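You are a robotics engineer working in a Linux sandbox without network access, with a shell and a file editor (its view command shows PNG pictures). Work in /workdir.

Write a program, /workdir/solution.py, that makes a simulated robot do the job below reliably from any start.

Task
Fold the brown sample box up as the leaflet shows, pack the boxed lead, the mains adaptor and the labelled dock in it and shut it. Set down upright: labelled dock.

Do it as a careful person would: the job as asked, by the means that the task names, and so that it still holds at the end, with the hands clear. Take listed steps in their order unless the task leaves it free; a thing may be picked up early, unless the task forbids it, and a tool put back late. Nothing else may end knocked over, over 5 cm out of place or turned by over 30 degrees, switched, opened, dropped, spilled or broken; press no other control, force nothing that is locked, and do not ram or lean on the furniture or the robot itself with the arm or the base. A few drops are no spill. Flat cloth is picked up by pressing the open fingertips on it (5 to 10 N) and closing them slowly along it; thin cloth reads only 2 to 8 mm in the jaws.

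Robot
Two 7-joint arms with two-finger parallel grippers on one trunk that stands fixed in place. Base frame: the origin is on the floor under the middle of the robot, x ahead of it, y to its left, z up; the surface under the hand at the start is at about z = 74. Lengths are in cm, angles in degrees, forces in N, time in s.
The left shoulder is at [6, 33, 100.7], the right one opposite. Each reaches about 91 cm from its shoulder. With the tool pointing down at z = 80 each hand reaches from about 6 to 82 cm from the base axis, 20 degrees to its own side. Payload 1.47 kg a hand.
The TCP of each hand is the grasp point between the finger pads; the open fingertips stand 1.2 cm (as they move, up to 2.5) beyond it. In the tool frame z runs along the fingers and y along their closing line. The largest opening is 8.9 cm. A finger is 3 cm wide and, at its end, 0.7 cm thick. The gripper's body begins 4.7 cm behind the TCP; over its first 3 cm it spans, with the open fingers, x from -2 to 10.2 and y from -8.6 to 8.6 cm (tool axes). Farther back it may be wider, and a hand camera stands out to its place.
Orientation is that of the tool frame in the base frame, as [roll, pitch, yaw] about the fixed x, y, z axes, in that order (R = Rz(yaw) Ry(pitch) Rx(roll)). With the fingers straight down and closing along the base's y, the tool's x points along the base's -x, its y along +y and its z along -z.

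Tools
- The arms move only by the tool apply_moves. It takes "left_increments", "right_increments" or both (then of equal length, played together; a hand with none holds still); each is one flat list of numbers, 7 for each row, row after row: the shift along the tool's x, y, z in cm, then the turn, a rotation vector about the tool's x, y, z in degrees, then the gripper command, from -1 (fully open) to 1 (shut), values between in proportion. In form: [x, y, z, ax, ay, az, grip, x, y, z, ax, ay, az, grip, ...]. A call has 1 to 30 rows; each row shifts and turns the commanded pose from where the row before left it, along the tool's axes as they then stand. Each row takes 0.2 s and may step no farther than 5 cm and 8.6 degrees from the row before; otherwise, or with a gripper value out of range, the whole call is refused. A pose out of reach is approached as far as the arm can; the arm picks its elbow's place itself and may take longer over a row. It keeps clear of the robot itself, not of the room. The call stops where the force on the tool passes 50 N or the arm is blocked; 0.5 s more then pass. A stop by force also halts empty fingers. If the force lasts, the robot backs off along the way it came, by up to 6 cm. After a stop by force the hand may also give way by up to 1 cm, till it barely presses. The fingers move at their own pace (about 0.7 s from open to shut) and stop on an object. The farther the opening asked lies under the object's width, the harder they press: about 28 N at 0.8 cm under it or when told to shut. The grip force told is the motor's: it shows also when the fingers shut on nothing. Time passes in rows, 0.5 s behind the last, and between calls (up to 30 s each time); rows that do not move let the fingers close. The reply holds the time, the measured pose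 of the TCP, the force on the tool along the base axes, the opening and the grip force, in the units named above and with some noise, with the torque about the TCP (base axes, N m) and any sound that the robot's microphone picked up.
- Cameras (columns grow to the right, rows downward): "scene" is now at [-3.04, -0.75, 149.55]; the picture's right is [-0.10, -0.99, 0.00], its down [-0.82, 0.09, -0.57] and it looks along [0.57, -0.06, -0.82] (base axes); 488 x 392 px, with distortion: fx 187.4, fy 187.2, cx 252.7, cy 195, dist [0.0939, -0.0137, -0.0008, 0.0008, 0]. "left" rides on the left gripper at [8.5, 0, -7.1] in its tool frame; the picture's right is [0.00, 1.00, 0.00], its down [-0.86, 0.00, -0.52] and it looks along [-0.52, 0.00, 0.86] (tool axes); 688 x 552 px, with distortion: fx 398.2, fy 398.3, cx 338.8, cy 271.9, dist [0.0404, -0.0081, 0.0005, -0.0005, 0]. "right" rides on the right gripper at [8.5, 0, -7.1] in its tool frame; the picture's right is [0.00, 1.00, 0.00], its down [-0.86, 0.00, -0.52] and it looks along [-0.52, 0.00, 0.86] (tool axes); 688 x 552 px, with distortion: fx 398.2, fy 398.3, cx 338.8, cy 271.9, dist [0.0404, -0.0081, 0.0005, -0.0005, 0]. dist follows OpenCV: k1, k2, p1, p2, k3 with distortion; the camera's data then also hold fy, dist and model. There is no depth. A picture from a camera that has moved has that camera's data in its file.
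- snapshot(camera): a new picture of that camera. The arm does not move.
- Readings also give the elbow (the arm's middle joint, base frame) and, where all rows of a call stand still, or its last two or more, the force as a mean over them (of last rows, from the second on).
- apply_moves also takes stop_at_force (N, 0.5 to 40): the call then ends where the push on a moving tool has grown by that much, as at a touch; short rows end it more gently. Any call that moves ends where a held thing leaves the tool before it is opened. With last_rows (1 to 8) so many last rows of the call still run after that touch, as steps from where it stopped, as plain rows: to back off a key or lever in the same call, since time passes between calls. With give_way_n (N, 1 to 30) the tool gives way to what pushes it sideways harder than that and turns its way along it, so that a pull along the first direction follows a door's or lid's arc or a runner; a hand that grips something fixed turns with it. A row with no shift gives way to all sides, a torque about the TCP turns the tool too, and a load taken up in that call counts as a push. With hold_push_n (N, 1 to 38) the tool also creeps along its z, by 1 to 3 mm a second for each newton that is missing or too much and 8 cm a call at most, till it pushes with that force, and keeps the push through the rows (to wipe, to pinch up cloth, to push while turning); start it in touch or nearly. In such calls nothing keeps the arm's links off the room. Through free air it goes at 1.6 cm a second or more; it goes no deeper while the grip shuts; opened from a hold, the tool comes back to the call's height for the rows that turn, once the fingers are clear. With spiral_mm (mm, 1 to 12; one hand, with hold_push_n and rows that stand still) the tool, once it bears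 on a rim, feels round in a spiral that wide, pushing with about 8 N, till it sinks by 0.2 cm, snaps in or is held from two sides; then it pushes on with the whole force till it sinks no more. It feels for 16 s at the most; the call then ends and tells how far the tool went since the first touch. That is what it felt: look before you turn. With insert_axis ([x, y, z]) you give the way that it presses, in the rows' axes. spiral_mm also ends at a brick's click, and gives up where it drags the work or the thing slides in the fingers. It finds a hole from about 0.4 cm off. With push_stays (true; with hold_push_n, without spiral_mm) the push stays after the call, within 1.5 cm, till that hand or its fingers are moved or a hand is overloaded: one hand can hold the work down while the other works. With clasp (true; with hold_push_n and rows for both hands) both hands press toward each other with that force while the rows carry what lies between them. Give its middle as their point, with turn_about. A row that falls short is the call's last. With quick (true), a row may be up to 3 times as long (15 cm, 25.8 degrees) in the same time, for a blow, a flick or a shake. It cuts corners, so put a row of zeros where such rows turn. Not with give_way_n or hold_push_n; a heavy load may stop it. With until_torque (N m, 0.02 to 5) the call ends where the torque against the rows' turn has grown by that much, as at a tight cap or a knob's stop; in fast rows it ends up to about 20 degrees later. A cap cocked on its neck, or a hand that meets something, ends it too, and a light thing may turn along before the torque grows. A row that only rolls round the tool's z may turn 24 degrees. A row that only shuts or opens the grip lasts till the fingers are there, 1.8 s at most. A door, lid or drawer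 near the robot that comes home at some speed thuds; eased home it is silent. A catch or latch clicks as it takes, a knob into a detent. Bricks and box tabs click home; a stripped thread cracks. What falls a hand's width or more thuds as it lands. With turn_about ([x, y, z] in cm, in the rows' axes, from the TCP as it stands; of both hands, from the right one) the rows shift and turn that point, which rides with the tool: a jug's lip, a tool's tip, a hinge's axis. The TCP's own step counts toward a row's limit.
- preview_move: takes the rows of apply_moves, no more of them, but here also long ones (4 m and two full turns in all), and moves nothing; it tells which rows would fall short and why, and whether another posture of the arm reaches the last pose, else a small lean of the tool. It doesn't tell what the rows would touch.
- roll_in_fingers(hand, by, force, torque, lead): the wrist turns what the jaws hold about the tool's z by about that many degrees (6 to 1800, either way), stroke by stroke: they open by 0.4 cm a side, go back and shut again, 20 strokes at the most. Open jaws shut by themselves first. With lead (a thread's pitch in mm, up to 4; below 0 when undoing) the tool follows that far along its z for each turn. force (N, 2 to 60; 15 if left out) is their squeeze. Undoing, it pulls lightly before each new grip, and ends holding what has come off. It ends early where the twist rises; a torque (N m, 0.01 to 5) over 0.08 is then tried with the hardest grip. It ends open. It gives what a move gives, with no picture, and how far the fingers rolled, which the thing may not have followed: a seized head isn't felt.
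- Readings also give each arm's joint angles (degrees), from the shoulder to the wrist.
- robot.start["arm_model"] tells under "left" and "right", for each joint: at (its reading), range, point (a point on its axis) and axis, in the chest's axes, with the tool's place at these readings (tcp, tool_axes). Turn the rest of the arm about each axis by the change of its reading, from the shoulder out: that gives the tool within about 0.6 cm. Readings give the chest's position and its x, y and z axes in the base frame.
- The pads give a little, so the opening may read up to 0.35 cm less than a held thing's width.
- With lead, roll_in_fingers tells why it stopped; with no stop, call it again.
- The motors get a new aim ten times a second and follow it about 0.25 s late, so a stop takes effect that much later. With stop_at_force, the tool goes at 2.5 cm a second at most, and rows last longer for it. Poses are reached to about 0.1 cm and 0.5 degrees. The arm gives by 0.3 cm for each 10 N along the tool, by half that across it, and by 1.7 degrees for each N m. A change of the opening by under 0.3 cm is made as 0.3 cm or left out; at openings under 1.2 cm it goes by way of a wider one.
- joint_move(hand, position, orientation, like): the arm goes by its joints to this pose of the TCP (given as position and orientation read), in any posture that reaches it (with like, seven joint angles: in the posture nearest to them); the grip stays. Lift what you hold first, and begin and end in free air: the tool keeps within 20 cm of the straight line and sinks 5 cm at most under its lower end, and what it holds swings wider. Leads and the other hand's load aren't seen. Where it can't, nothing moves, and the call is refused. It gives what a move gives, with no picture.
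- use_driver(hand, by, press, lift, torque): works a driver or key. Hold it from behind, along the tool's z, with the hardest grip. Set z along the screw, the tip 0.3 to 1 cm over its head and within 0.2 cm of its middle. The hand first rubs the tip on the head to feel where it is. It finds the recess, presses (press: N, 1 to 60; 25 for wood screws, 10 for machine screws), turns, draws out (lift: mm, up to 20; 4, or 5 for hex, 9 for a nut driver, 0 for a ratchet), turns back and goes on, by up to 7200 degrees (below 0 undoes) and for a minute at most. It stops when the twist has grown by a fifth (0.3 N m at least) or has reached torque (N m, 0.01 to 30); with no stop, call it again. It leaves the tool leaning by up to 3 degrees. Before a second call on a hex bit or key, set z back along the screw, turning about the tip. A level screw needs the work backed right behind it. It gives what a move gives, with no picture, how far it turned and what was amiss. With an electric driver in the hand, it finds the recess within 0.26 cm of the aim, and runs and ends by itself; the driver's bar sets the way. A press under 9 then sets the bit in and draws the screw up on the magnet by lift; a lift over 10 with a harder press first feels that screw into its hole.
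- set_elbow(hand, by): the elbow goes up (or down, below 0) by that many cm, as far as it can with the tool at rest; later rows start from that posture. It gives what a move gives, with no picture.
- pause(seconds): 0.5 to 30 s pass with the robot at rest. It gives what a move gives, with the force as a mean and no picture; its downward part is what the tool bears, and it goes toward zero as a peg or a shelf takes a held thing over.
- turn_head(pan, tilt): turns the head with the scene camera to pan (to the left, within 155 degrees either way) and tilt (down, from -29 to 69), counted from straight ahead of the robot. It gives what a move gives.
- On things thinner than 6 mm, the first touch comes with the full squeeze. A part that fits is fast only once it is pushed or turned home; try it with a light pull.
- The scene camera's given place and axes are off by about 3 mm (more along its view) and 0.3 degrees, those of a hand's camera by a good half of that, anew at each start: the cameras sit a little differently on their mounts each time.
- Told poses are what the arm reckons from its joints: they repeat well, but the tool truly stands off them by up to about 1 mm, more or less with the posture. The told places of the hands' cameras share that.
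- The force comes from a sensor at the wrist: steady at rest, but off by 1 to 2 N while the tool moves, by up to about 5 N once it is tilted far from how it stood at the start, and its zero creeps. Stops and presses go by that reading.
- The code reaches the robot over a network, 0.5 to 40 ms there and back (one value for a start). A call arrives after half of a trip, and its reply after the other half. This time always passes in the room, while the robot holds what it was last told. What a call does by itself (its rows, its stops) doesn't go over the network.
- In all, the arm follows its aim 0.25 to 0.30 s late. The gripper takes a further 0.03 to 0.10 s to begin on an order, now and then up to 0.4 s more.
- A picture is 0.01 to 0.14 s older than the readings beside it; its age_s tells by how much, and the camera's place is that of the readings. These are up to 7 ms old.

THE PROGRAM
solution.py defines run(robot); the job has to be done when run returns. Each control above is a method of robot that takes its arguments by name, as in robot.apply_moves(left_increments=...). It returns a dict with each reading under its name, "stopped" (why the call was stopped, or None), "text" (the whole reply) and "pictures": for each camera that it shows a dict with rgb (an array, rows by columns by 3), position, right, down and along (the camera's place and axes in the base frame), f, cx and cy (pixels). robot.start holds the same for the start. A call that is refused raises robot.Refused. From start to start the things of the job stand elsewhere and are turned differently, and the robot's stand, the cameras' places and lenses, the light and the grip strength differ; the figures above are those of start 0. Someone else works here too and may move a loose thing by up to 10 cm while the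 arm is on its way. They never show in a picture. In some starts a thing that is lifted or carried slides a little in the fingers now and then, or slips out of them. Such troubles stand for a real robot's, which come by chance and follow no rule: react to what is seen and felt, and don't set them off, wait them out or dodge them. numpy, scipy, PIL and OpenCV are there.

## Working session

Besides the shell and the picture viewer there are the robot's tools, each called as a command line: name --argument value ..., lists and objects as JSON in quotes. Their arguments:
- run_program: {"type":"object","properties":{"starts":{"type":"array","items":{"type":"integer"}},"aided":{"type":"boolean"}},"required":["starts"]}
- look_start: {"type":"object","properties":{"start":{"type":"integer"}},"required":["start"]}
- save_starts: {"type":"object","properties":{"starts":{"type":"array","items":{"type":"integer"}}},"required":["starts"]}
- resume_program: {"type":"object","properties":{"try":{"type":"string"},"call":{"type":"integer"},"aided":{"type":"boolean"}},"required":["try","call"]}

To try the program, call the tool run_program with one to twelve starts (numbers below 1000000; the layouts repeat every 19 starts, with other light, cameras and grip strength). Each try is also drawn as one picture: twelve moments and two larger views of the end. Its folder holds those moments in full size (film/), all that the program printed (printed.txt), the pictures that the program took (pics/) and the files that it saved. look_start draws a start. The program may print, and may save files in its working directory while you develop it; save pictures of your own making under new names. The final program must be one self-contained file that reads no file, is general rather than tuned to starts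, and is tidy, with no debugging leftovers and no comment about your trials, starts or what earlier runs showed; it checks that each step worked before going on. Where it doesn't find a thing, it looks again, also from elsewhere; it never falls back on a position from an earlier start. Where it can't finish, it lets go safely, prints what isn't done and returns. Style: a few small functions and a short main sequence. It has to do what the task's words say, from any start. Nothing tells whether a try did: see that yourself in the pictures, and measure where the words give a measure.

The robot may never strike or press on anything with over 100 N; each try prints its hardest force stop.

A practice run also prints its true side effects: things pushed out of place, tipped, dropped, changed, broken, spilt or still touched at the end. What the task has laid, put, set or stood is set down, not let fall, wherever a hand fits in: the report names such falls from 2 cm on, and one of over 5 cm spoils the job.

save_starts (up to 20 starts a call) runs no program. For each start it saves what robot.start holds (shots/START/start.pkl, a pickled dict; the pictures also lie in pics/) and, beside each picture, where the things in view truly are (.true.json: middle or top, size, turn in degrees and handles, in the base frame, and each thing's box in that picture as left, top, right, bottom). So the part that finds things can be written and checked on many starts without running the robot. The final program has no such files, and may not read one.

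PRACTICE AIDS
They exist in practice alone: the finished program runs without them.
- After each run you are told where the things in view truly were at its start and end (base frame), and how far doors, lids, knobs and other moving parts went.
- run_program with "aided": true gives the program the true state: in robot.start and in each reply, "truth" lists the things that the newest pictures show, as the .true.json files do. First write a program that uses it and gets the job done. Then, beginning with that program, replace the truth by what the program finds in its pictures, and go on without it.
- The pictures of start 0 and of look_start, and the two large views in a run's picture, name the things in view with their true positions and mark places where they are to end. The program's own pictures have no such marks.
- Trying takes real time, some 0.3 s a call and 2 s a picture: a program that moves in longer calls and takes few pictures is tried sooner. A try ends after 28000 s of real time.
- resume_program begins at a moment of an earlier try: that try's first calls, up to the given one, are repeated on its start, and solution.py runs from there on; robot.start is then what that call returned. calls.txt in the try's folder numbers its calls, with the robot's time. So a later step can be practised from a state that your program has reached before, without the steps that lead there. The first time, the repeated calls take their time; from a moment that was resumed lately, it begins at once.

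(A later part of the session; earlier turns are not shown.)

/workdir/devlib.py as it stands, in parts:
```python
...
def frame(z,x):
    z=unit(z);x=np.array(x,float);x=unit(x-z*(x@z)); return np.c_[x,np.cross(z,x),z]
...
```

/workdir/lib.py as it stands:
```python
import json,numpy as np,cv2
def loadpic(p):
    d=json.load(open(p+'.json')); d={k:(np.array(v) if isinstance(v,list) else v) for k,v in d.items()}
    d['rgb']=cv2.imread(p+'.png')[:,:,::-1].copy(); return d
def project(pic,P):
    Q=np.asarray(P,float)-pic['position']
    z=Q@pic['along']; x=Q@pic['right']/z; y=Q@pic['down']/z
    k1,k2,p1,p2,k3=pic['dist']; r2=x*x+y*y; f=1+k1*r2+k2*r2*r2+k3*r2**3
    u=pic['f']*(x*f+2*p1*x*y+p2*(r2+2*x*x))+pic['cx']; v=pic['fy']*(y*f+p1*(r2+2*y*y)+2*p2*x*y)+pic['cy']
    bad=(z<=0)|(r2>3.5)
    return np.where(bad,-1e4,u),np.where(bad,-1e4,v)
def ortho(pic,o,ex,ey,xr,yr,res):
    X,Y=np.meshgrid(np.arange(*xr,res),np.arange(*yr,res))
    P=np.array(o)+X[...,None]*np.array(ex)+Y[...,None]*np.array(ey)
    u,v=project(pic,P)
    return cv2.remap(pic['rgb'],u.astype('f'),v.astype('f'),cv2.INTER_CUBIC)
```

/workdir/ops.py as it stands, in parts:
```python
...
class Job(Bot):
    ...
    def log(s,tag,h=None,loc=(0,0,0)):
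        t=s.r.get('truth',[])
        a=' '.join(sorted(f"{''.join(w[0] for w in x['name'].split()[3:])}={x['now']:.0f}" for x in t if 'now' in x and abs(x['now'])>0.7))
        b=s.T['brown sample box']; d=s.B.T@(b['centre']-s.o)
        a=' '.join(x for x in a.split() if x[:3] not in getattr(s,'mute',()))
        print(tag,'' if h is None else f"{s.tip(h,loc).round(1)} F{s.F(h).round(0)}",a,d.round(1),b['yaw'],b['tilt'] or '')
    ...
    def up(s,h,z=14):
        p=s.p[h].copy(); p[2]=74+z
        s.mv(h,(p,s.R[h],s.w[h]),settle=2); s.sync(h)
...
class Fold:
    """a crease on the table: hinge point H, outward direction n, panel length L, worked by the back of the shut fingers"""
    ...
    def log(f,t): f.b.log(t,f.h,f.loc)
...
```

View /workdir/v.png

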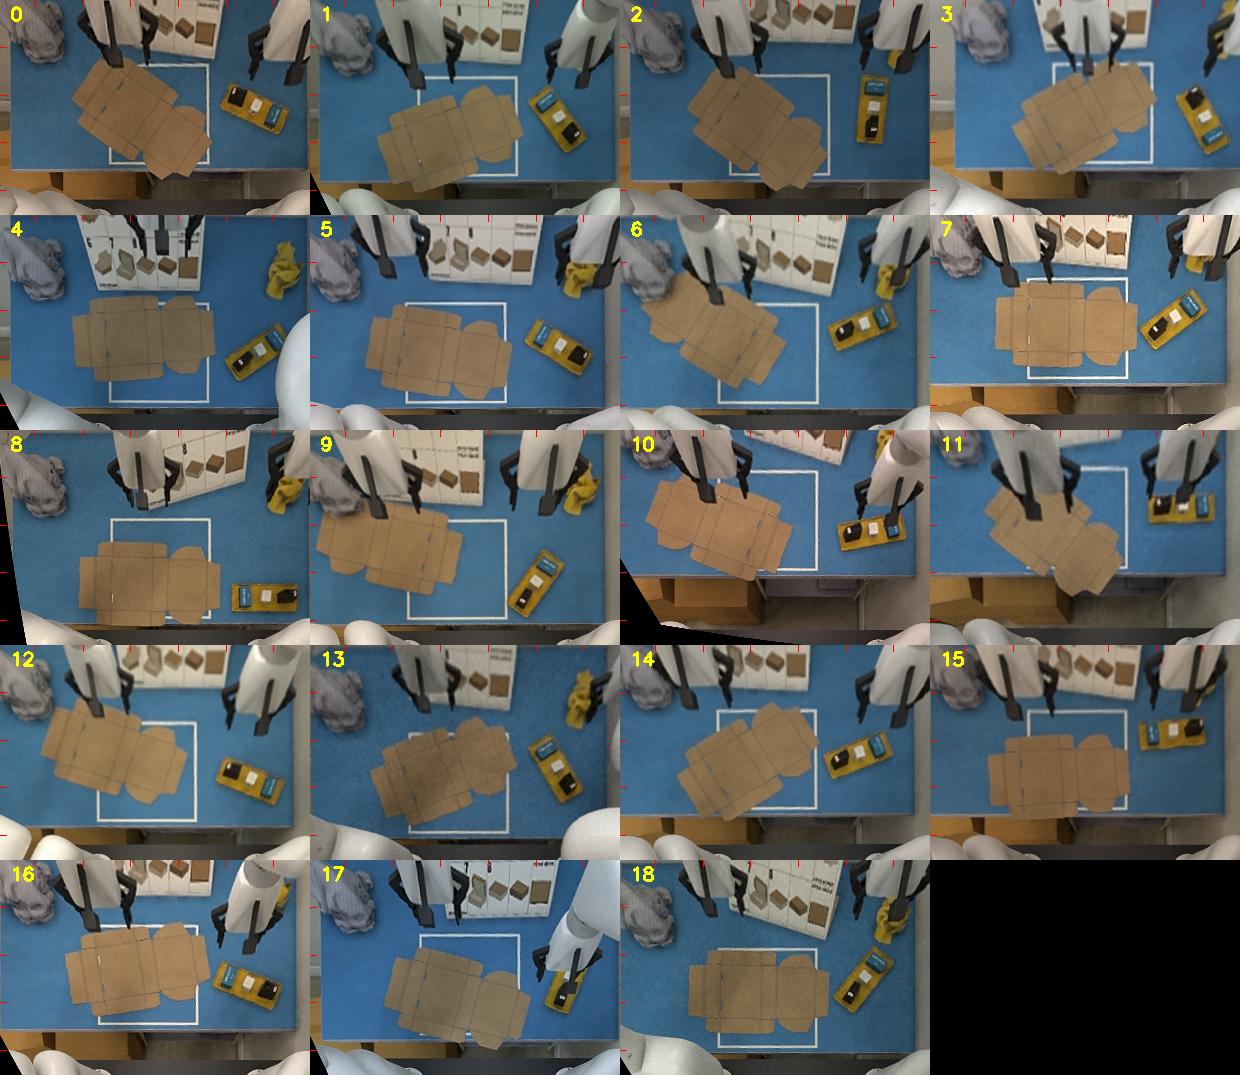

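```bash
cd /workdir && sed -n '/^def run/,$p' runs/031_start5/solution.py; cut -c1-150 runs/031_start5/printed.txt; cut -c1-150 runs/032_start5/printed.txt | cut -c1-140; cat shots/0/pics/000_scene.true.json | head -c 1500; cat shots/0/pics/000_left.json
```

```text
def run(robot):
    b=Job(robot); b.locate(); log=b.log; b.log=lambda t,*a,**k: log(t,*a,**k) if t in('top','off') else 0
    b.jm('left',*b.W((12,0,22),frame(DOWN,X),0)[:2])
    b.hold(-1,force=26)
    side(b,1,1,158); b.locate()
    side(b,1,-1,158); b.locate(); b.log=lambda *a,**k:0
    b.up('right',10); b.hold(-1,u=22,lean=15,force=15,jump=False)
    ear(b,1,-1); ear(b,1,1)
    b.up('right',12); b.hold(1,u=18,lean=15,force=15)
    ear(b,-1,-1); ear(b,-1,1)
    b.up('right',14); b.up('left',12); b.locate(); log('ears'); b.log=log; b.mute=('lbe','rbe')
    b.hold(-1,u=4,force=24)
    front(b)
    b.snap('left')
top [3.1 6.8 2.6] F[ 2. 13. 18.] rbe=-37 rfe=-37 rs=150 [0.  0.  0.1] 170.0 
off [ 3.  13.2 11. ] F[-0. -0.  0.] rbe=-28 rfe=-28 rs=89 [0.  0.  0.1] 170.0 
top [ 3.  -6.9  2.9] F[ 1. -3. 15.] lbe=-22 lfe=-22 ls=145 rbe=-28 rfe=-28 rs=89 [0.  0.  0.1] 171.0 
off [  3.  -13.1  11.1] F[-0. -0.  0.] lbe=-12 lfe=-12 ls=86 rbe=-28 rfe=-28 rs=89 [0.  0.  0.1] 171.0 
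   stopped: stopped in row 10 (right hand): the force on the tool passed its limit at 51 N (the readings are from after the stop); the commanded pose 
   ik error right [28.76 17.18 87.57] 0.6203484269157535
ears  lbe=82 lfe=83 rbe=82 rfe=85 rs=85 [0.  0.  0.2] 171.0 
  in [21.9  0.   0.1] F[11.  1.  4.] lfe=83 ls=84 rfe=85 rs=85 [ 0.1 -0.1  0.1] 171.0 
rolled [21.9  0.1  0.3] F[12. -0.  0.] iw=1 lfe=83 ls=84 rfe=85 rs=85 wt=2 [ 0.1 -0.1  0.1] 171.0 
yawed [22.   0.1  0.3] F[13. -0.  1.] iw=2 lfe=83 ls=84 rfe=85 rs=85 wt=2 [ 0.1 -0.1  0.1] 171.0 
lifted [21.   0.   4.3] F[8. 1. 2.] fw=9 iw=11 lfe=83 ls=84 rfe=85 rs=85 wt=12 [ 0.1 -0.1  0.1] 171.0 
lifted [19.2  0.1  7.2] F[5. 0. 2.] fw=20 iw=14 lfe=83 ls=84 rfe=85 rs=85 wt=18 [ 0.1 -0.1  0.1] 171.0 
lifted [16.8  0.   9.8] F[4. 1. 2.] fw=36 iw=13 lfe=83 ls=84 rfe=85 rs=85 wt=18 [ 0.1 -0.1  0.1] 171.0 
rest [20.6 -0.   9.6] F[-0. -0.  0.] fw=10 lfe=83 ls=84 rfe=85 rs=85 wt=5 [ 0.1 -0.1  0.1] 171.0 
80 [11.3  0.  11.2] F[ 1. -0.  1.] fw=73 iw=7 lfe=87 ls=83 rfe=87 rs=85 wt=13 [0.  0.  0.1] 171.0 
105 [ 7.3  0.  11.6] F[ 1. -0.  0.] fw=90 iw=8 lfe=91 ls=83 rfe=91 rs=85 wt=14 [0.  0.  0.1] 171.0 
120 [ 6.1 -0.  11.2] F[3. 0. 1.] fw=91 iw=12 lfe=96 ls=83 rfe=98 rs=84 wt=20 [0.  0.  0.1] 171.0 
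135 [ 4.9  0.  10.3] F[ 3. -1.  2.] fw=91 iw=13 lfe=99 ls=83 rfe=102 rs=84 wt=32 [0.  0.  0.1] 171.0 
150 [ 4.1 -0.   9.3] F[3. 0. 3.] fw=91 iw=13 lfe=99 ls=83 rfe=102 rs=84 wt=46 [0.1 0.  0.1] 171.0 
165 [ 3.5 -0.   8. ] F[ 2. -0.  5.] fw=91 iw=15 lfe=100 ls=83 rfe=102 rs=84 wt=60 [0.1 0.  0.1] 171.0 
180 [ 3.4 -0.   6.8] F[1. 1. 7.] fw=91 iw=36 lfe=98 ls=84 rfe=100 rs=84 wt=57 [ 0.1 -0.1  0.1] 171.0 
195 [ 3.4 -0.2  5.6] F[1. 0. 7.] fw=91 iw=63 lfe=96 ls=84 rfe=97 rs=84 wt=47 [ 0.1 -0.1  0.1] 171.0 
210 [ 3.8 -0.2  4.5] F[-1. -1.  6.] fw=91 iw=78 lfe=94 ls=85 rfe=94 rs=85 wt=49 [ 0.1 -0.1  0.1] 171.0 
225 [ 4.3 -0.3  3.7] F[-4.  1. 11.] fw=88 iw=93 lfe=89 ls=85 rfe=89 rs=85 wt=49 [ 0.1 -0.1  0.1] 171.0 
240 [ 4.9 -0.3  3.1] F[-11.   2.  16.] fw=89 iw=105 lfe=89 ls=86 rfe=89 rs=86 wt=50 [ 0.1 -0.1  0.1] 171.0 
255 [ 6.1 -0.3  2.4] F[-11.  -2.  10.] fw=90 iw=112 lfe=90 ls=87 rfe=90 rs=87 wt=57 [ 0.6 -0.1  0.1] 171.0 
270 [ 6.9 -0.2  2.2] F[-18.   1.  13.] fw=90 iw=114 lfe=90 ls=88 rfe=90 rs=88 wt=59 [ 1.2 -0.1  0.1] 171.0 
home [ 7.  -0.2  2.2] F[-19.   0.  11.] fw=90 iw=114 lfe=90 ls=88 rfe=90 rs=88 wt=59 [ 1.3 -0.1  0.1] 171.0 
free [ 5.6  0.  11.9] F[-0. -0.  0.] fw=52 iw=65 lfe=84 ls=86 rfe=86 rs=88 wt=32 [ 1.3 -0.1  0.1] 171.0 
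left -1.0
seat [ 8.4 -0.   6.1] F[-0. -1. -0.] fw=51 iw=65 lfe=84 ls=86 rfe=86 rs=88 wt=32 [0.  0.  0.1] 171.0 
60 [ 7.6 -0.   6.7] F[ 0. -1. -1.] fw=61 iw=65 lfe=85 ls=85 rfe=86 rs=87 wt=32 [0.  0.  0.1] 171.0 
75 [ 6.4 -0.   7.2] F[ 1. -1. -1.] fw=75 iw=65 lfe=87 ls=85 rfe=88 rs=87 wt=32 [0.  0.  0.1] 171.0 
88 [ 5.3 -0.   7.4] F[ 2. -1. -0.] fw=87 iw=65 lfe=89 ls=85 rfe=89 rs=87 wt=32 [0.  0.  0.1] 171.0 
over [ 6.6 -0.   6.5] F[ 2. -2.  0.] fw=87 iw=65 lfe=89 ls=85 rfe=89 rs=87 wt=32 [0.  0.  0.1] 171.0 
180 w=5.28 g=1.9 [ 6.5 -0.   5.7] F[ 2. -1.  1.] fw=88 iw=66 lfe=89 ls=85 rfe=89 rs=87 wt=32 [0.  0.  0.1] 171.0 
190 w=5.28 g=0.5 [ 6.5 -0.   5.3] F[ 1. -1.  2.] fw=88 iw=72 lfe=89 ls=85 rfe=89 rs=87 wt=34 [0.  0.  0.1] 171.0 
200 w=4.92 g=1.1 [ 6.6 -0.   4.7] F[ 1. -1.  2.] fw=89 iw=77 lfe=89 ls=85 rfe=90 rs=87 wt=37 [0.  0.  0.1] 171.0 
210 w=4.63 g=1.5 [ 6.7 -0.   4.2] F[ 1. -1.  2.] fw=88 iw=83 lfe=89 ls=85 rfe=89 rs=87 wt=40 [0.  0.  0.1] 171.0 
220 w=4.2 g=1.4 [ 6.9 -0.   3.8] F[ 1. -1.  2.] fw=88 iw=89 lfe=89 ls=85 rfe=89 rs=87 wt=43 [0.  0.  0.1] 171.0 
   stopped: stopped in row 3 (left hand): the held thing left the tool; the commanded pose is now the measured one
230 w=3.72 g=1.3 [ 7.1 -0.   3.4] F[-0. -0.  3.] fw=89 iw=96 lfe=89 ls=85 rfe=90 rs=87 wt=43 [0.  0.  0.1] 171.0 
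240 w=3.12 g=3.3 [ 7.4 -0.1  3.2] F[1. 0. 6.] fw=89 iw=103 lfe=90 ls=85 rfe=90 rs=87 wt=44 [0.  0.  0.1] 171.0 
250 w=2.59 g=2.2 [ 7.6 -0.1  2.9] F[-1. -0.  4.] fw=89 iw=108 lfe=90 ls=86 rfe=90 rs=87 wt=47 [0.  0.  0.1] 171.0 
260 w=1.96 g=3.1 [ 7.9 -0.1  2.7] F[-2. -0.  4.] fw=90 iw=113 lfe=90 ls=87 rfe=90 rs=87 wt=52 [0.  0.  0.1] 171.0 
   stopped: stopped in row 8 (left hand): the held thing left the tool; the commanded pose is now the measured one
lean w=1.96 g=2.7 [ 8.  -1.6  2.5] F[ 0. -2.  0.] fw=90 iw=116 lfe=90 ls=87 rfe=90 rs=87 wt=51 [0.  0.  0.1] 171.0 
w=1.36 g=3.7 [ 8.2 -1.7  2.5] F[-0.  3.  0.] fw=90 iw=120 lfe=90 ls=88 rfe=90 rs=88 wt=54 [0.  0.  0.1] 171.0 
w=1.32 g=2.8 [ 8.2 -2.   2.3] F[-0.  1.  3.] fw=90 iw=120 lfe=90 ls=88 rfe=90 rs=88 wt=55 [0.  0.  0.1] 171.0 
w=1.32 g=1.9 [ 8.2 -2.   2.1] F[-0.  0.  3.] fw=90 iw=120 lfe=90 ls=88 rfe=90 rs=88 wt=55 [0.  0.  0.1] 171.0 
   stopped: stopped in row 3 (left hand): the held thing left the tool; the commanded pose is now the measured one
w=1.32 g=2.9 [ 8.3 -2.   1.8] F[ 0. -1. -1.] fw=90 iw=120 lfe=90 ls=88 rfe=90 rs=88 wt=55 [0.  0.  0.1] 171.0 
w=1.32 g=2.2 [ 8.3 -2.   1.7] F[0. 2. 9.] fw=90 iw=120 lfe=90 ls=88 rfe=90 rs=88 wt=56 [0.  0.  0.1] 171.0 
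w=1.27 g=2.0 [ 8.3 -2.   1.6] F[-0.  4. 18.] fw=90 iw=118 lfe=90 ls=88 rfe=90 rs=88 wt=58 [0.  0.  0.1] 171.0 
w=1.27 g=2.2 [ 8.3 -2.   1.5] F[-2.  6. 23.] fw=90 iw=111 lfe=90 ls=88 rfe=90 rs=88 wt=65 [0.  0.  0.1] 171.0 
w=1.32 g=2.4 [ 8.3 -2.   1.4] F[-2.  7. 28.] fw=90 iw=107 lfe=90 ls=88 rfe=90 rs=88 wt=70 [0.  0.  0.1] 171.0 
free [ 8.  -2.  13.8] F[-1. -0. -0.] fw=52 iw=71 lfe=84 ls=86 rs=88 wt=37 [0.  0.  0.1] 171.0 
{"time_s": 0.0, "things": [{"name": "brown sample box", "centre": [54.1, 20.8, 74.1], "size": [22.3, 17.3, 0.3], "yaw": 145.0, "tilt": 0, "foot_top_z": [74.0, 74.3], "box": [166, 170, 224, 217]}, {"name": "boxed lead", "centre": [50.1, -39.2, 75.4], "size": [7.8, 4.6, 2.0], "yaw": 157.0, "tilt": 0, "foot_top_z": [74.4, 76.4], "box": [312, 178, 325, 195]}, {"name": "brown sample box inside", "top": [54.0, 20.7, 74.3], "size": [19.6, 13.6], "yaw": 145.0}, {"name": "mains adaptor", "centre": [53.5, -31.8, 75.7], "size": [4.6, 3.8, 2.6], "yaw": 152.0, "tilt": 0, "foot_top_z": [74.4, 77.0], "box": [297, 177, 307, 187]}, {"name": "labelled dock", "centre": [57.1, -24.1, 76.8], "size": [4.4, 6.6, 4.8], "yaw": 159.0, "tilt": 0, "foot_top_z": [74.4, 79.2], "box": [278, 171, 292, 184]}, {"name": "brown sample box back wall", "centre": [47.3, 11.2, 74.1], "moves": "turns", "axis": [-0.82, 0.58, 0.0], "pivot": [49.1, 13.7, 74.1], "now": -0.0, "shut_open": [90.0, 0.0], "box": [196, 183, 235, 223]}, {"name": "brown sample box lid", "centre": [40.8, 1.9, 74.1], "moves": "turns", "axis": [-0.82, 0.58, 0.0], "pivot": [45.5, 8.6, 74.1], "now": 0.0, "shut_open": [90.0, 0.0], "box": [208, 188, 263, 240]}, {"name": "brown sample box right back ear", "centre": [35.9, 19.9, 74.1], "handles": [[35.0, 17.8, 74.1]], "moves": "turns", "axis": [-0.82, 0.58, 0.0], "pivot": [37.6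, 22.3, 74.1], "now": 0.0, "shut_open": [90.0, 0.0], "box": [186, 217, 205, 233]}, {"name": "brown sample box right lid wing", "{"position": [35.98, 12.35, 111.44], "right": [0.0003, 1.0, 0.002], "down": [0.8551, -0.0013, 0.5183], "along": [0.5183, 0.0016, -0.8551], "f": 398.2, "cx": 338.8, "cy": 271.9, "fy": 398.3, "dist": [0.0404, -0.0081, 0.0005, -0.0005, 0], "model": "radial", "age_s": 0.044}
```

```bash
cd /workdir
python3 - <<'E'
from lib import *
import glob
np.set_printoptions(precision=2,suppress=True)
for i in range(19):
  s=f'{i:2d}'
  for c in('scene','left'):
    p=loadpic(glob.glob(f'shots/{i}/pics/*{c}.png')[0][:-4])
    im=cv2.GaussianBlur(p['rgb'].astype('f'),(0,0),1)+4
    a=np.log(im[...,0]/im[...,2]); g=np.log(im[...,1]/np.sqrt(im[...,0]*im[...,2]))
    T={t['name']:t for t in json.load(open(f'shots/{i}/pics/000_scene.true.json'))['things']}
    m=a<-0.4
    o=np.array(T['brown sample box']['centre']); P=o+np.random.uniform(-6,6,(300,3))*[1,1,0]
    u,v=project(p,P); ok=(u>0)&(u<im.shape[1]-1)&(v>0)&(v<im.shape[0]-1); u=u[ok].astype(int);v=v[ok].astype(int)
    ca=np.median(a[v,u]) if len(u) else np.nan
    wh=(im.min(2)>np.percentile(im.min(2),97))
    s+=f" | {c} mat {np.percentile(a[m],[10,50,90])} g {np.median(g[m]):.2f} card-mat {ca-np.median(a[m]):.2f} g {np.median(g[v,u]) if len(u) else 0:.2f} white-mat {np.median(a[wh])-np.median(a[m]):.2f}"
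  print(s)
E
ls runs/*/pics | grep -c png; ls runs/00[2-6]*/pics runs/014*/pics | grep png | tr '\n' ' '
```

```text
 0 | scene mat [-0.66 -0.62 -0.55] g 0.11 card-mat 1.31 g 0.06 white-mat 0.82 | left mat [-0.72 -0.68 -0.63] g 0.10 card-mat 1.30 g 0.06 white-mat 0.87
 1 | scene mat [-0.83 -0.79 -0.63] g 0.15 card-mat 1.30 g 0.10 white-mat 0.79 | left mat [-0.8  -0.76 -0.7 ] g 0.13 card-mat 1.29 g 0.09 white-mat 0.85
 2 | scene mat [-0.79 -0.75 -0.61] g 0.12 card-mat 1.31 g 0.07 white-mat 0.82 | left mat [-0.83 -0.8  -0.74] g 0.14 card-mat 1.31 g 0.09 white-mat 0.87
 3 | scene mat [-0.82 -0.79 -0.59] g 0.11 card-mat 1.29 g 0.06 white-mat 0.79 | left mat [-0.77 -0.73 -0.67] g 0.11 card-mat 1.29 g 0.07 white-mat 0.87
 4 | scene mat [-0.93 -0.9  -0.71] g 0.12 card-mat 1.30 g 0.07 white-mat 0.83 | left mat [-0.92 -0.88 -0.82] g 0.12 card-mat 1.30 g 0.07 white-mat 0.90
 5 | scene mat [-0.83 -0.8  -0.59] g 0.09 card-mat 1.29 g 0.05 white-mat 0.80 | left mat [-0.71 -0.68 -0.63] g 0.08 card-mat 1.29 g 0.04 white-mat 0.86
 6 | scene mat [-0.79 -0.75 -0.61] g 0.12 card-mat 1.27 g 0.07 white-mat 0.75 | left mat [-0.83 -0.79 -0.74] g 0.12 card-mat 1.27 g 0.08 white-mat 0.84
 7 | scene mat [-0.69 -0.65 -0.55] g 0.11 card-mat 1.27 g 0.07 white-mat 0.65 | left mat [-0.69 -0.65 -0.6 ] g 0.11 card-mat 1.27 g 0.07 white-mat 0.83
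 8 | scene mat [-0.69 -0.66 -0.59] g 0.12 card-mat 1.30 g 0.07 white-mat 0.79 | left mat [-0.78 -0.74 -0.69] g 0.11 card-mat 1.31 g 0.07 white-mat 0.86
 9 | scene mat [-0.69 -0.65 -0.56] g 0.12 card-mat 1.28 g 0.08 white-mat 0.70 | left mat [-0.74 -0.7  -0.63] g 0.12 card-mat 1.27 g 0.08 white-mat 0.87
10 | scene mat [-0.68 -0.64 -0.54] g 0.07 card-mat 1.26 g 0.03 white-mat 0.74 | left mat [-0.82 -0.78 -0.72] g 0.10 card-mat 1.26 g 0.06 white-mat 0.84
11 | scene mat [-0.79 -0.75 -0.56] g 0.10 card-mat 1.26 g 0.06 white-mat 0.78 | left mat [-0.77 -0.74 -0.68] g 0.09 card-mat 1.27 g 0.05 white-mat 0.85
12 | scene mat [-0.7  -0.66 -0.55] g 0.12 card-mat 1.27 g 0.09 white-mat 0.69 | left mat [-0.74 -0.7  -0.65] g 0.12 card-mat 1.30 g 0.08 white-mat 0.85
13 | scene mat [-0.78 -0.74 -0.59] g 0.11 card-mat 1.29 g 0.07 white-mat 0.75 | left mat [-0.9  -0.87 -0.81] g 0.14 card-mat 1.31 g 0.09 white-mat 0.88
14 | scene mat [-0.77 -0.74 -0.57] g 0.11 card-mat 1.30 g 0.07 white-mat 0.79 | left mat [-0.74 -0.7  -0.65] g 0.11 card-mat 1.31 g 0.07 white-mat 0.87
15 | scene mat [-0.67 -0.64 -0.53] g 0.11 card-mat 1.30 g 0.06 white-mat 0.78 | left mat [-0.69 -0.66 -0.6 ] g 0.08 card-mat 1.29 g 0.04 white-mat 0.85
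16 | scene mat [-0.72 -0.68 -0.56] g 0.10 card-mat 1.27 g 0.06 white-mat 0.72 | left mat [-0.78 -0.74 -0.69] g 0.12 card-mat 1.29 g 0.08 white-mat 0.85
17 | scene mat [-0.99 -0.95 -0.72] g 0.12 card-mat 1.30 g 0.07 white-mat 0.83 | left mat [-0.96 -0.93 -0.87] g 0.13 card-mat 1.30 g 0.08 white-mat 0.89
18 | scene mat [-0.81 -0.76 -0.63] g 0.14 card-mat 1.29 g 0.09 white-mat 0.81 | left mat [-0.89 -0.84 -0.79] g 0.14 card-mat 1.30 g 0.09 white-mat 0.88
127
000_left.png 000_right.png 000_scene.png 002_left.png 004_left.png 006_left.png 009_left.png 011_left.png 013_left.png 016_left.png 018_left.png 020_left.png 023_left.png 025_left.png 028_left.png 030_left.png 032_left.png 035_scene.png 000_left.png 000_right.png 000_scene.png 013_scene.png 017_left.png 018_right.png 000_left.png 000_right.png 000_scene.png 019_left.png 020_right.png 033_left.png 000_left.png 000_right.png 000_scene.png 005_right.png 008_right.png 010_right.png 013_right.png 015_right.png 018_right.png 000_left.png 000_right.png 000_scene.png 
```

```bash
cd /workdir && python3 - <<'E'
from lib import *
import glob
fs=sorted(glob.glob('runs/002*/pics/*left.png'))[1:13]
ims=[cv2.resize(cv2.imread(f),(344,276)) for f in fs]
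cv2.imwrite('v.png',np.vstack([np.hstack(ims[k*4:k*4+4]) for k in range(3)]))
for f in fs: d=json.load(open(f[:-4]+'.json')); print(f,d['position'],d['along'])
E
ls runs/002*/pics | head
```

```text
runs/002_start4/pics/002_left.png [44.03, 11.96, 95.88] [0.9184, -0.0002, -0.3957]
runs/002_start4/pics/004_left.png [51.08, 22.04, 92.94] [0.9163, 0.0014, -0.4006]
runs/002_start4/pics/006_left.png [51.0, 1.93, 92.87] [0.9174, 0.0009, -0.3982]
runs/002_start4/pics/009_left.png [44.59, 11.94, 91.45] [1.0, 0.0012, 0.0049]
runs/002_start4/pics/011_left.png [49.61, 21.97, 86.38] [1.0, 0.0013, 0.0033]
runs/002_start4/pics/013_left.png [49.64, 1.91, 86.43] [1.0, 0.0003, 0.003]
runs/002_start4/pics/016_left.png [36.55, 25.01, 117.07] [0.5181, -0.0038, -0.8553]
runs/002_start4/pics/018_left.png [36.49, 5.02, 117.15] [0.5189, -0.0019, -0.8549]
runs/002_start4/pics/020_left.png [36.54, 34.95, 102.17] [0.5172, -0.0024, -0.8559]
runs/002_start4/pics/023_left.png [36.54, 14.81, 102.19] [0.5175, 0.0037, -0.8556]
runs/002_start4/pics/025_left.png [36.53, -4.98, 102.16] [0.516, -0.0, -0.8566]
runs/002_start4/pics/028_left.png [49.47, 34.9, 102.12] [0.5204, 0.002, -0.854]
000_left.json
000_left.png
000_right.json
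000_right.png
000_scene.json
000_scene.png
002_left.json
002_left.png
004_left.json
004_left.png
```

View /workdir/v.png

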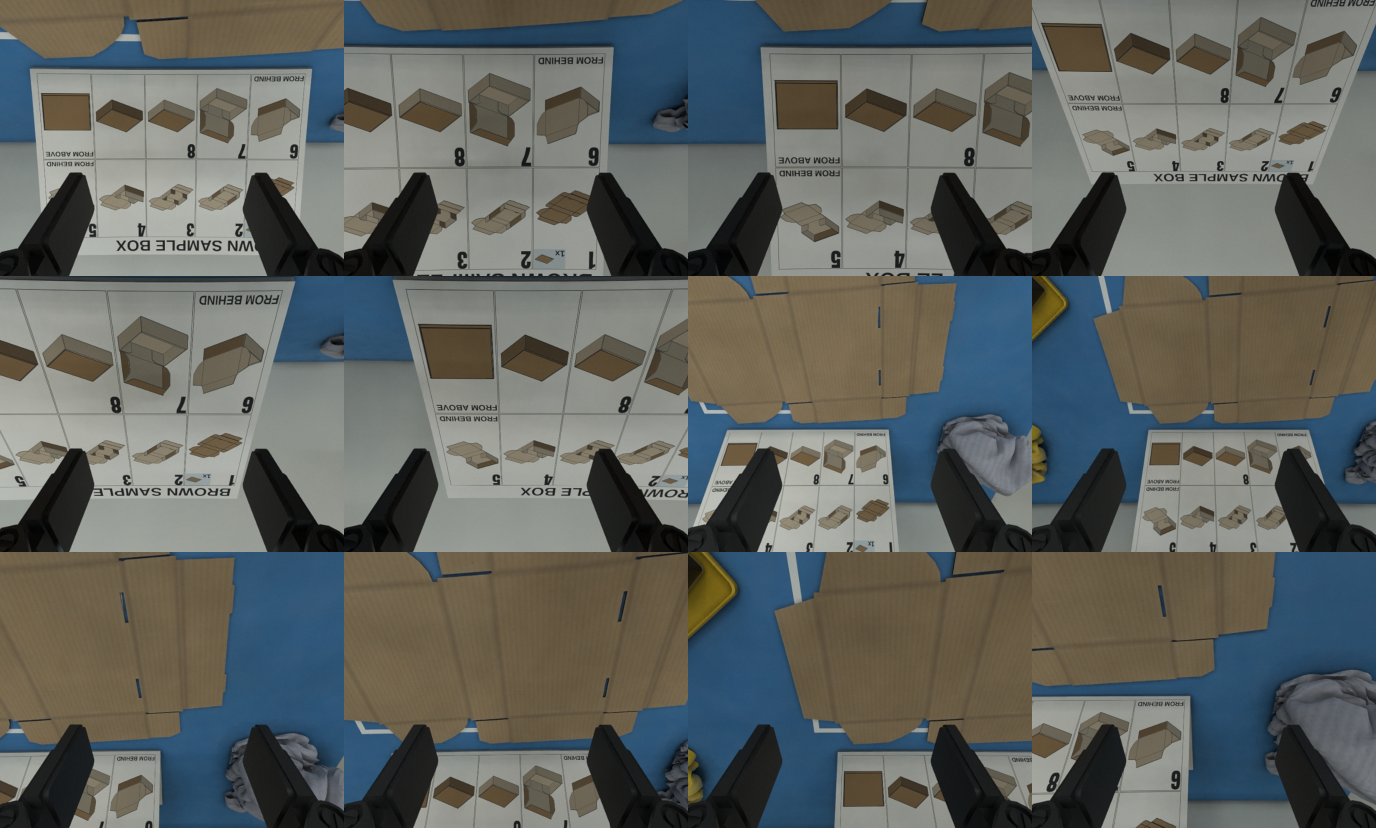

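```bash
mkdir -p /workdir/src && cd /workdir && cat > src/a_geometry.py <<'E'
"""Fold a flat mailer box, pack a lead, an adaptor and a dock in it and shut it.

Lengths are in cm, angles in degrees, forces in N. Box axes: the origin lies on the table
under the middle of the base, u points to the front wall, v along it and z up.
"""
import cv2
import numpy as np
from scipy.spatial.transform import Rotation

TABLE = 74.0
X, Y, Z = np.eye(3)
HALF = 0.15                     # half the card's thickness


class Trouble(Exception):
    """A step did not work."""


# ---------------------------------------------------------------- geometry

def cs(angle):
    return np.array([np.cos(np.radians(angle)), np.sin(np.radians(angle))])


def rot(axis, angle):
    return Rotation.from_rotvec(np.multiply(axis, angle), degrees=True).as_matrix()


def down(camera):
    """Tool axes with the fingers straight down and the hand camera toward `camera`."""
    return np.c_[camera, np.cross(camera, Z), -Z]


def wrap(angle):
    return (angle + 180) % 360 - 180


def mirrored(half):
    return half + [(u, -v) for u, v in half[::-1]]


def blank_panels():
    """name: (parent, point on its crease, outward direction, outline), all as the card lies flat."""
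    panels = {
        "base": (None, (0, 0), X, mirrored([(-8.65, 11.15), (8.65, 11.15)])),
        "front": ("base", (8.65, 0), X, mirrored([(8.65, 11.3), (14.95, 11.3)])),
        "top": ("front", (14.95, 0), X, mirrored([(14.95, 11.3), (15.68, 11.3)])),
        "inner": ("top", (15.68, 0), X, mirrored([(15.68, 10.9), (21.8, 10.6), (21.8, 7.7), (22.05, 7.6),
                                                  (22.05, 4.6), (21.8, 4.5)])),
        "back": ("base", (-8.65, 0), -X, mirrored([(-8.65, 11.3), (-14.95, 11.3)])),
        "lid": ("back", (-14.95, 0), -X, mirrored([(-14.95, 10.7), (-31.26, 10.7)])),
        "flap": ("lid", (-31.26, 0), -X, mirrored([(-31.26, 10.2), (-36.7, 9.1)])),
    }
    wing = [(0.85, 0), (1.05, 1.1), (1.75, 2.3), (3.05, 3.3), (6.85, 5.6), (13.75, 5.6), (15.85, 0)]
    ear = [(8.32, 11.45), (14.25, 11.45), (14.25, 16.3), (13.3, 17.3), (8.32, 17.3)]
    for s in (1, -1):
        side = [(-8.32, 11.15), (8.32, 11.15), (8.32, 17.5), (-8.32, 17.5)]
        panels["side", s] = ("base", (0, s * 11.15), s * Y, [(u, s * v) for u, v in side])
        panels["wing", s] = ("lid", (0, s * 10.7), s * Y, [(-14.95 - a, s * (10.7 + d)) for a, d in wing])
        for e in (1, -1):
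            panels["ear", e, s] = (("side", s), (e * 8.32, 0), e * X, [(e * u, s * v) for u, v in ear])
    return panels


PANELS = blank_panels()


def placed(state):
    """The origin and the axes of the thing that `state` describes."""
    return np.array([state["x"], state["y"], TABLE]), rot(Z, state["yaw"])


def box_solids(state):
    """Each panel as a slab: the corners of its two faces, in the base frame."""
    frames, solids = {None: placed(state)}, []
    for name, (parent, crease, outward, outline) in PANELS.items():
        origin, axes = frames[parent]
        pivot, bend = np.array([*crease, HALF]), rot(np.cross(outward, Z), state[name])
        origin, axes = frames[name] = origin + axes @ (pivot - bend @ pivot), axes @ bend
        solids.append(origin + np.array([[(u, v, z) for u, v in outline] for z in (0, 2 * HALF)]) @ axes.T)
    return solids

E
cat > src/b_vision.py <<'E'

# ---------------------------------------------------------------- vision

MAP_CORNER, MAP_STEP, MAP_SIZE = np.array([8.0, -62.0]), 0.125, (740, 1140)
MOUNT_ERROR = {"scene": (0.3,) * 3 + (0.3,) * 3, "left": (0.2,) * 3 + (0.2,) * 3, "right": (0.2,) * 3 + (0.2,) * 3}


def colour_classes(rgb, mat_pixels):
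    """Masks by colour, judged against the blue mat so that light and colour cast drop out."""
    r, g, b = np.log(rgb + 4).transpose(2, 0, 1)
    mat_r, mat_g, mat_b = np.log(np.median(mat_pixels, axis=0) + 4)
    warm, green = r - b - (mat_r - mat_b), g - (r + b) / 2 - (mat_g - (mat_r + mat_b) / 2)
    return {"mat": warm < 0.35, "card": (warm > 1.08) & (warm < 1.8) & (abs(green + 0.04) < 0.15)}


class View:
    """A picture laid flat on the table, where every outline is a shadow cast from the camera."""

    def __init__(self, camera, picture):
        self.camera, self.eye = camera, np.array(picture["position"], float)
        self.axes = np.array([picture[k] for k in ("right", "down", "along")], float)
        self.f = picture["f"]
        lens = np.array([[self.f, 0, picture["cx"]], [0, picture.get("fy", self.f), picture["cy"]], [0, 0, 1]])
        rgb = np.ascontiguousarray(picture["rgb"], np.float32)
        rgb = cv2.undistort(cv2.GaussianBlur(rgb, (0, 0), 0.7), lens, np.array(picture.get("dist", [0.0] * 5), float))
        to_camera = self.axes @ np.c_[MAP_STEP * X, MAP_STEP * Y, np.array([*MAP_CORNER, TABLE]) - self.eye]
        self.rgb = cv2.warpPerspective(rgb, lens @ to_camera, MAP_SIZE, flags=cv2.INTER_LINEAR | cv2.WARP_INVERSE_MAP)
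        rows, columns = np.ogrid[:MAP_SIZE[1], :MAP_SIZE[0]]
        seen = (to_camera[2, 0] * columns + to_camera[2, 1] * rows + to_camera[2, 2] > 5) & (self.rgb.max(2) > 12)
        blue = rgb[rgb[..., 2] > 1.5 * rgb[..., 0] + 6]
        classes = colour_classes(self.rgb, blue if len(blue) > 200 else [(55, 90, 120)])
        self.mask = {name: (mask & seen).astype(np.float32) for name, mask in classes.items()}
        self.warmth = self.rgb[..., 0] - self.rgb[..., 2]

    def shadow(self, points, state):
        """Map pixels of points, allowing for how the camera really sits on its mount."""
        error = np.array([state[self.camera, i] for i in range(6)]).reshape(2, 3) @ self.axes
        rays = (points - self.eye - error[0]) @ rot(error[1], 1)
        drop = np.maximum(-rays[..., 2:], 1.0)
        return (self.eye[:2] + rays[..., :2] * (self.eye[2] - TABLE) / drop - MAP_CORNER) / MAP_STEP

    def silhouette(self, solids, state):
        canvas = np.zeros(MAP_SIZE[::-1], np.uint8)
        for solid in solids:
            faces = np.round(16 * self.shadow(solid, state)).astype(np.int32)
            rims = np.stack([faces[0], np.roll(faces[0], 1, 0), np.roll(faces[1], 1, 0), faces[1]], 1)
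            for polygon in (*faces, *rims):
                cv2.fillPoly(canvas, [polygon], 1, shift=4)
        return canvas

    def evidence(self):
        return self.mask["card"] - self.mask["mat"]


def sample(image, pixels):
    pixels = pixels.astype(np.float32)
    return cv2.remap(image, pixels[..., 0], pixels[..., 1], cv2.INTER_LINEAR)


def edge_segments(solids):
    return np.concatenate([np.stack([face, np.roll(face, 1, 0)], 1) for solid in solids for face in solid])


def outline_points(view, solids, state):
    """Points on the model's outline: their segment, their place along it, their pixel and the outward normal."""
    segments = edge_segments(solids)
    counts = np.round(np.linalg.norm(segments[:, 1] - segments[:, 0], axis=1) / 0.8).astype(int)
    index = np.repeat(np.arange(len(counts)), counts)
    share = np.concatenate([(np.arange(n) + 0.5) / max(n, 1) for n in counts])[:, None]
    start, step = segments[index, 0], segments[index, 1] - segments[index, 0]
    pixel = view.shadow(start + share * step, state)
    tangent = view.shadow(start + (share + 0.01) * step, state) - pixel
    normal = tangent[:, ::-1] * (1, -1) / (np.linalg.norm(tangent, axis=1, keepdims=True) + 1e-9)
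    cover = sample(view.silhouette(solids, state).astype(np.float32),
                   pixel[:, None] + np.array([-5, -1.2, 1.2, 5])[:, None] * normal[:, None])
    drop = (cover[:, :2] - cover[:, 2:]).sum(1)
    keep = abs(drop) > 1.6
    return index[keep], share[keep], pixel[keep], (normal * np.sign(drop)[:, None])[keep]


def edge_offsets(view, pixel, normal, span):
    """How many pixels along each normal the card gives way to the mat; nan where it doesn't."""
    gap = 3 if view.camera == "scene" else 1
    steps = np.arange(-span - gap - 3, span + gap + 4)
    line = pixel[:, None] + steps[:, None] * normal[:, None]
    card, mat, warmth = (sample(image, line) for image in (view.mask["card"], view.mask["mat"], view.warmth))
    centres, band = np.flatnonzero(abs(steps) <= span), np.arange(gap + 1, gap + 4)
    clear = np.minimum(card[:, centres[:, None] - band].mean(2), mat[:, centres[:, None] + band].mean(2))
    slope = warmth[:, centres - 1] - warmth[:, centres + 1]
    best = centres[np.argmax((clear > 0.7) * slope, axis=1)]
    rows = np.arange(len(pixel))
    window = warmth[rows[:, None], best[:, None] + np.arange(-gap - 2, gap + 3)]
    inside = (window - window[:, -1:]) / np.maximum(window[:, :1] - window[:, -1:], 1)
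    offsets = steps[best] + np.clip(inside, 0, 1).sum(1) - gap - 2.5
    return np.where(clear[rows, best - centres[0]] > 0.7, offsets, np.nan)


def refine(views, state, spread):
    """Fit the entries of `state` named in `spread` to the card's edges. Gives the length of edge that fits."""
    keys, sigma = list(spread), np.array(list(spread.values()), float)
    prior = np.array([state[k] for k in keys])
    for span in (14, 10, 6, 4, 3, 3):
        solids = box_solids(state)
        nudged = [{**state, k: state[k] + 0.02} for k in keys]
        models = [edge_segments(box_solids(s)) for s in nudged]
        slopes, misses, fitted = [np.diag(1 / sigma)], [(prior - [state[k] for k in keys]) / sigma], 0
        for view in views:
            index, share, pixel, normal = outline_points(view, solids, state)
            if not len(index):
                continue
            offset = edge_offsets(view, pixel, normal, span)
            moved = [view.shadow(m[index, 0] * (1 - share) + m[index, 1] * share, s) for m, s in zip(models, nudged)]
            slope = np.einsum("kij,ij->ik", np.array(moved) - pixel, normal) / 0.02
            distance = np.hypot(np.linalg.norm(pixel * MAP_STEP + MAP_CORNER - view.eye[:2], axis=1), view.eye[2] - TABLE)
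            weight = 1 / (1 + (2 * offset / span) ** 2) / (1 + 2 * distance / view.f / MAP_STEP)
            found = ~np.isnan(offset)
            slopes.append((slope * weight[:, None])[found])
            misses.append((offset * weight)[found])
            fitted += 0.8 * np.sum(abs(offset[found]) < 2)
        change = np.linalg.lstsq(np.vstack(slopes), np.concatenate(misses), rcond=None)[0]
        for key, step in zip(keys, change):
            state[key] += step
    return fitted


def search_pose(view, state, turns):
    """Coarse search of the whole table for the box as it is folded now."""
    shrink = lambda image: cv2.resize(image, None, fx=0.25, fy=0.25, interpolation=cv2.INTER_AREA)
    evidence, margin, best = shrink(view.evidence()), 60, (-np.inf,)
    evidence = cv2.copyMakeBorder(evidence, *[margin] * 4, cv2.BORDER_CONSTANT)
    for yaw in state["yaw"] + np.array(turns):
        shape = shrink(view.silhouette(box_solids({**state, "yaw": yaw}), state).astype(np.float32))
        _, score, _, at = cv2.minMaxLoc(cv2.matchTemplate(evidence, shape, cv2.TM_CCORR))
        best = max(best, (score, yaw, at))
    dx, dy = (np.array(best[2]) - margin) * 4 * MAP_STEP
    state.update(x=state["x"] + dx, y=state["y"] + dy, yaw=wrap(best[1]))


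def search_angle(views, state, name, angles):
    """Coarse search for the angle of one crease; the present value wins where the outline tells nothing."""
    evidence = [view.evidence() for view in views]

    def score(angle):
        solids = box_solids({**state, name: angle})
        return sum(e[v.silhouette(solids, state) > 0].sum() for v, e in zip(views, evidence)) - 2 * abs(angle - state[name])
    state[name] = max([state[name], *angles], key=score)


def new_state():
    state = dict.fromkeys([*PANELS, *((camera, i) for camera in MOUNT_ERROR for i in range(6))], 0.0)
    return {**state, "x": 50.0, "y": 22.0, "yaw": 0.0}

E
cat > vt.py <<'E'
import glob,json,time
exec(open('src/a_geometry.py').read()); exec(open('src/b_vision.py').read())
from lib import loadpic
np.set_printoptions(precision=2,suppress=True,linewidth=200)
def V(f):
    f=f[:-4] if f.endswith('.png') else f
    return View(f.split('_')[-1],loadpic(f))
def overlay(v,st,crop=True,solids=None):
    im=np.clip(v.rgb*1.3,0,255).astype(np.uint8).copy()
    solids=solids or box_solids(st)
    idx,sh,px,n=outline_points(v,solids,st); off=edge_offsets(v,px,n,4)
    for p,o in zip(px,off): cv2.circle(im,tuple(np.round(p*16).astype(int)),20,(255,0,0) if np.isnan(o) else (0,255,0) if abs(o)<1.5 else (255,255,0),-1,shift=4)
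    lo=np.maximum(px.min(0).astype(int)-30,0); hi=px.max(0).astype(int)+30
    if crop: im=im[lo[1]:hi[1],lo[0]:hi[0]]
    return im.transpose(1,0,2)[::-1,::-1]
def tile(ims,n,name='v.png',scale=1):
    H=max(i.shape[0] for i in ims); W=max(i.shape[1] for i in ims)
    ims=[np.pad(i,((0,H-i.shape[0]),(0,W-i.shape[1]),(0,0))) for i in ims]; ims+=[ims[0]*0]*(-len(ims)%n)
    im=np.vstack([np.hstack(ims[k:k+n]) for k in range(0,len(ims),n)])
    cv2.imwrite(name,cv2.resize(im,None,fx=scale,fy=scale,interpolation=cv2.INTER_AREA)[:,:,::-1])
POSE={'x':2,'y':2,'yaw':5}
def mounts(*c): return {(k,i):MOUNT_ERROR[k][i] for k in c for i in range(6)}
E
cat > t1.py <<'E'
exec(open('vt.py').read())
for i in range(19):
    t0=time.time(); v=V(f'shots/{i}/pics/000_scene'); st=new_state(); t1=time.time()
    search_pose(v,st,range(0,360,5)); search_pose(v,st,range(-6,7,2)); t2=time.time()
    n=refine([v],st,{**POSE,**mounts('scene')})
    T=json.load(open(f'shots/{i}/pics/000_scene.true.json'))['things'][0]
    print(i,np.array([st['x']-T['centre'][0],st['y']-T['centre'][1],wrap(st['yaw']-T['yaw']+90)]),round(n),np.array([t1-t0,t2-t1,time.time()-t2]))
E
python3 t1.py
```

```text
0 [ 0.09  0.32 -0.34] 23 [0.22 0.48 0.08]
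1 [0.11 1.04 0.48] 70 [0.09 0.4  0.07]
2 [ 0.26  0.18 -0.62] 67 [0.07 0.43 0.08]
3 [-0.1 -0.3  1. ] 0 [0.06 0.43 0.08]
4 [ 0.48  0.42 -0.2 ] 116 [0.07 0.46 0.08]
5 [0.21 0.82 0.29] 10 [0.08 0.43 0.08]
6 [ 0.07 -0.04 -0.56] 25 [0.07 0.44 0.07]
7 [0.4  0.19 0.34] 46 [0.07 0.41 0.07]
8 [-0.19 -0.37  0.49] 83 [0.07 0.43 0.08]
9 [-0.4   0.54  0.56] 46 [0.07 0.43 0.07]
10 [ 0.21  0.31 -0.59] 59 [0.06 0.41 0.08]
11 [-13.   -8.5 -90. ] 0 [0.06 0.43 0.1 ]
12 [0.2 0.6 0. ] 0 [0.06 0.43 0.08]
13 [ 0.33 -0.2  -0.31] 11 [0.07 0.43 0.08]
14 [-0.35  0.12  1.13] 16 [0.09 0.46 0.08]
15 [-1.  0.  1.] 0 [0.08 0.45 0.08]
16 [0.14 0.03 0.11] 59 [0.08 0.43 0.08]
17 [ 0.49 -0.08  0.27] 71 [0.1  0.43 0.08]
18 [ 0.38  0.3  -0.57] 126 [0.07 0.46 0.08]
```

```bash
cd /workdir && python3 - <<'E'
s=open('src/b_vision.py').read()
s=s.replace('''    gap = 3 if view.camera == "scene" else 1
''','''    gap = int(np.ceil(2.2 * (view.eye[2] - TABLE) / view.f / MAP_STEP))
''')
open('src/b_vision.py','w').write(s)
E
python3 t1.py
cat > t2.py <<'E'
exec(open('vt.py').read())
fs=sorted(glob.glob('runs/002*/pics/*left.png'))[7:]
vs=[V(f) for f in fs]; st=new_state(); sc=V('runs/002_start4/pics/035_scene')
search_pose(sc,st,range(0,360,5)); refine([sc],st,POSE); print(st['x'],st['y'],st['yaw'])
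print(refine(vs,st,{**POSE,**mounts('left')}),st['x'],st['y'],st['yaw'],np.array([st['left',i] for i in range(6)]))
# rectified mean picture in box axes
u,w=np.meshgrid(np.arange(-38,23,0.04),np.arange(-19,19,0.04)); o,B=placed(st); P=o+np.stack([u,w,0*u+0.3],-1)@B.T
from lib import project
acc=[]
for f,v in zip(fs,vs):
    p=loadpic(f[:-4]); e=np.array([st['left',i] for i in range(6)]).reshape(2,3)@v.axes
    Q=(P-v.eye-e[0])@rot(e[1],1)+v.eye; a,b=project(p,Q)
    im=cv2.remap(p['rgb'],a.astype('f'),b.astype('f'),cv2.INTER_CUBIC).astype('f'); im[(im.max(2)<35)|(np.linalg.norm(P-v.eye,axis=2)>46)]=np.nan; acc.append(im)
im=np.clip(np.nan_to_num(np.nanmedian(acc,0))*1.6,0,255).astype(np.uint8)
for n,(_,_,_,ol) in PANELS.items(): cv2.polylines(im,[np.round((np.array(ol)+(38,19))/0.04).astype(np.int32)],True,(255,0,0),1)
cv2.imwrite('v.png',im[:,:,::-1])
E
python3 t2.py 2>&1 | grep -v -i warn
```

```text
0 [ 0.1   0.42 -0.02] 129 [0.1  0.48 0.08]
1 [0.07 1.   0.44] 150 [0.08 0.47 0.08]
2 [ 0.15  0.21 -0.15] 151 [0.08 0.44 0.08]
3 [ 0.39 -0.22  0.27] 106 [0.07 0.47 0.08]
4 [ 0.45  0.37 -0.28] 174 [0.07 0.43 0.08]
5 [0.03 0.7  0.48] 153 [0.07 0.45 0.08]
6 [-0.04 -0.09 -0.6 ] 138 [0.07 0.43 0.08]
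7 [0.15 0.19 0.54] 158 [0.07 0.44 0.07]
8 [-0.21 -0.36  0.54] 142 [0.07 0.42 0.08]
9 [-0.45  0.5   0.55] 118 [0.07 0.44 0.08]
10 [ 0.15  0.24 -0.63] 136 [0.07 0.44 0.08]
11 [-13.01  -8.59 -89.59] 6 [0.07 0.45 0.08]
12 [0.06 0.57 0.11] 150 [0.06 0.43 0.08]
13 [ 0.15 -0.16  0.33] 152 [0.08 0.51 0.08]
14 [0.08 0.46 0.49] 126 [0.06 0.5  0.15]
15 [-0.18  0.29 -0.31] 120 [0.1  0.58 0.15]
16 [ 0.06 -0.01  0.09] 128 [0.17 0.66 0.08]
17 [ 0.4  -0.13  0.34] 148 [0.09 0.49 0.07]
18 [ 0.34  0.29 -0.54] 159 [0.07 0.44 0.08]
  im=np.clip(np.nan_to_num(np.nanmedian(acc,0))*1.6,0,255).astype(np.uint8)
48.14489213800681 21.953382427957692 93.79479884675584
651.2 47.90122569415517 21.521410295033007 94.10874730631298 [-0.   -0.09  0.16 -0.21  0.11 -0.05]
```

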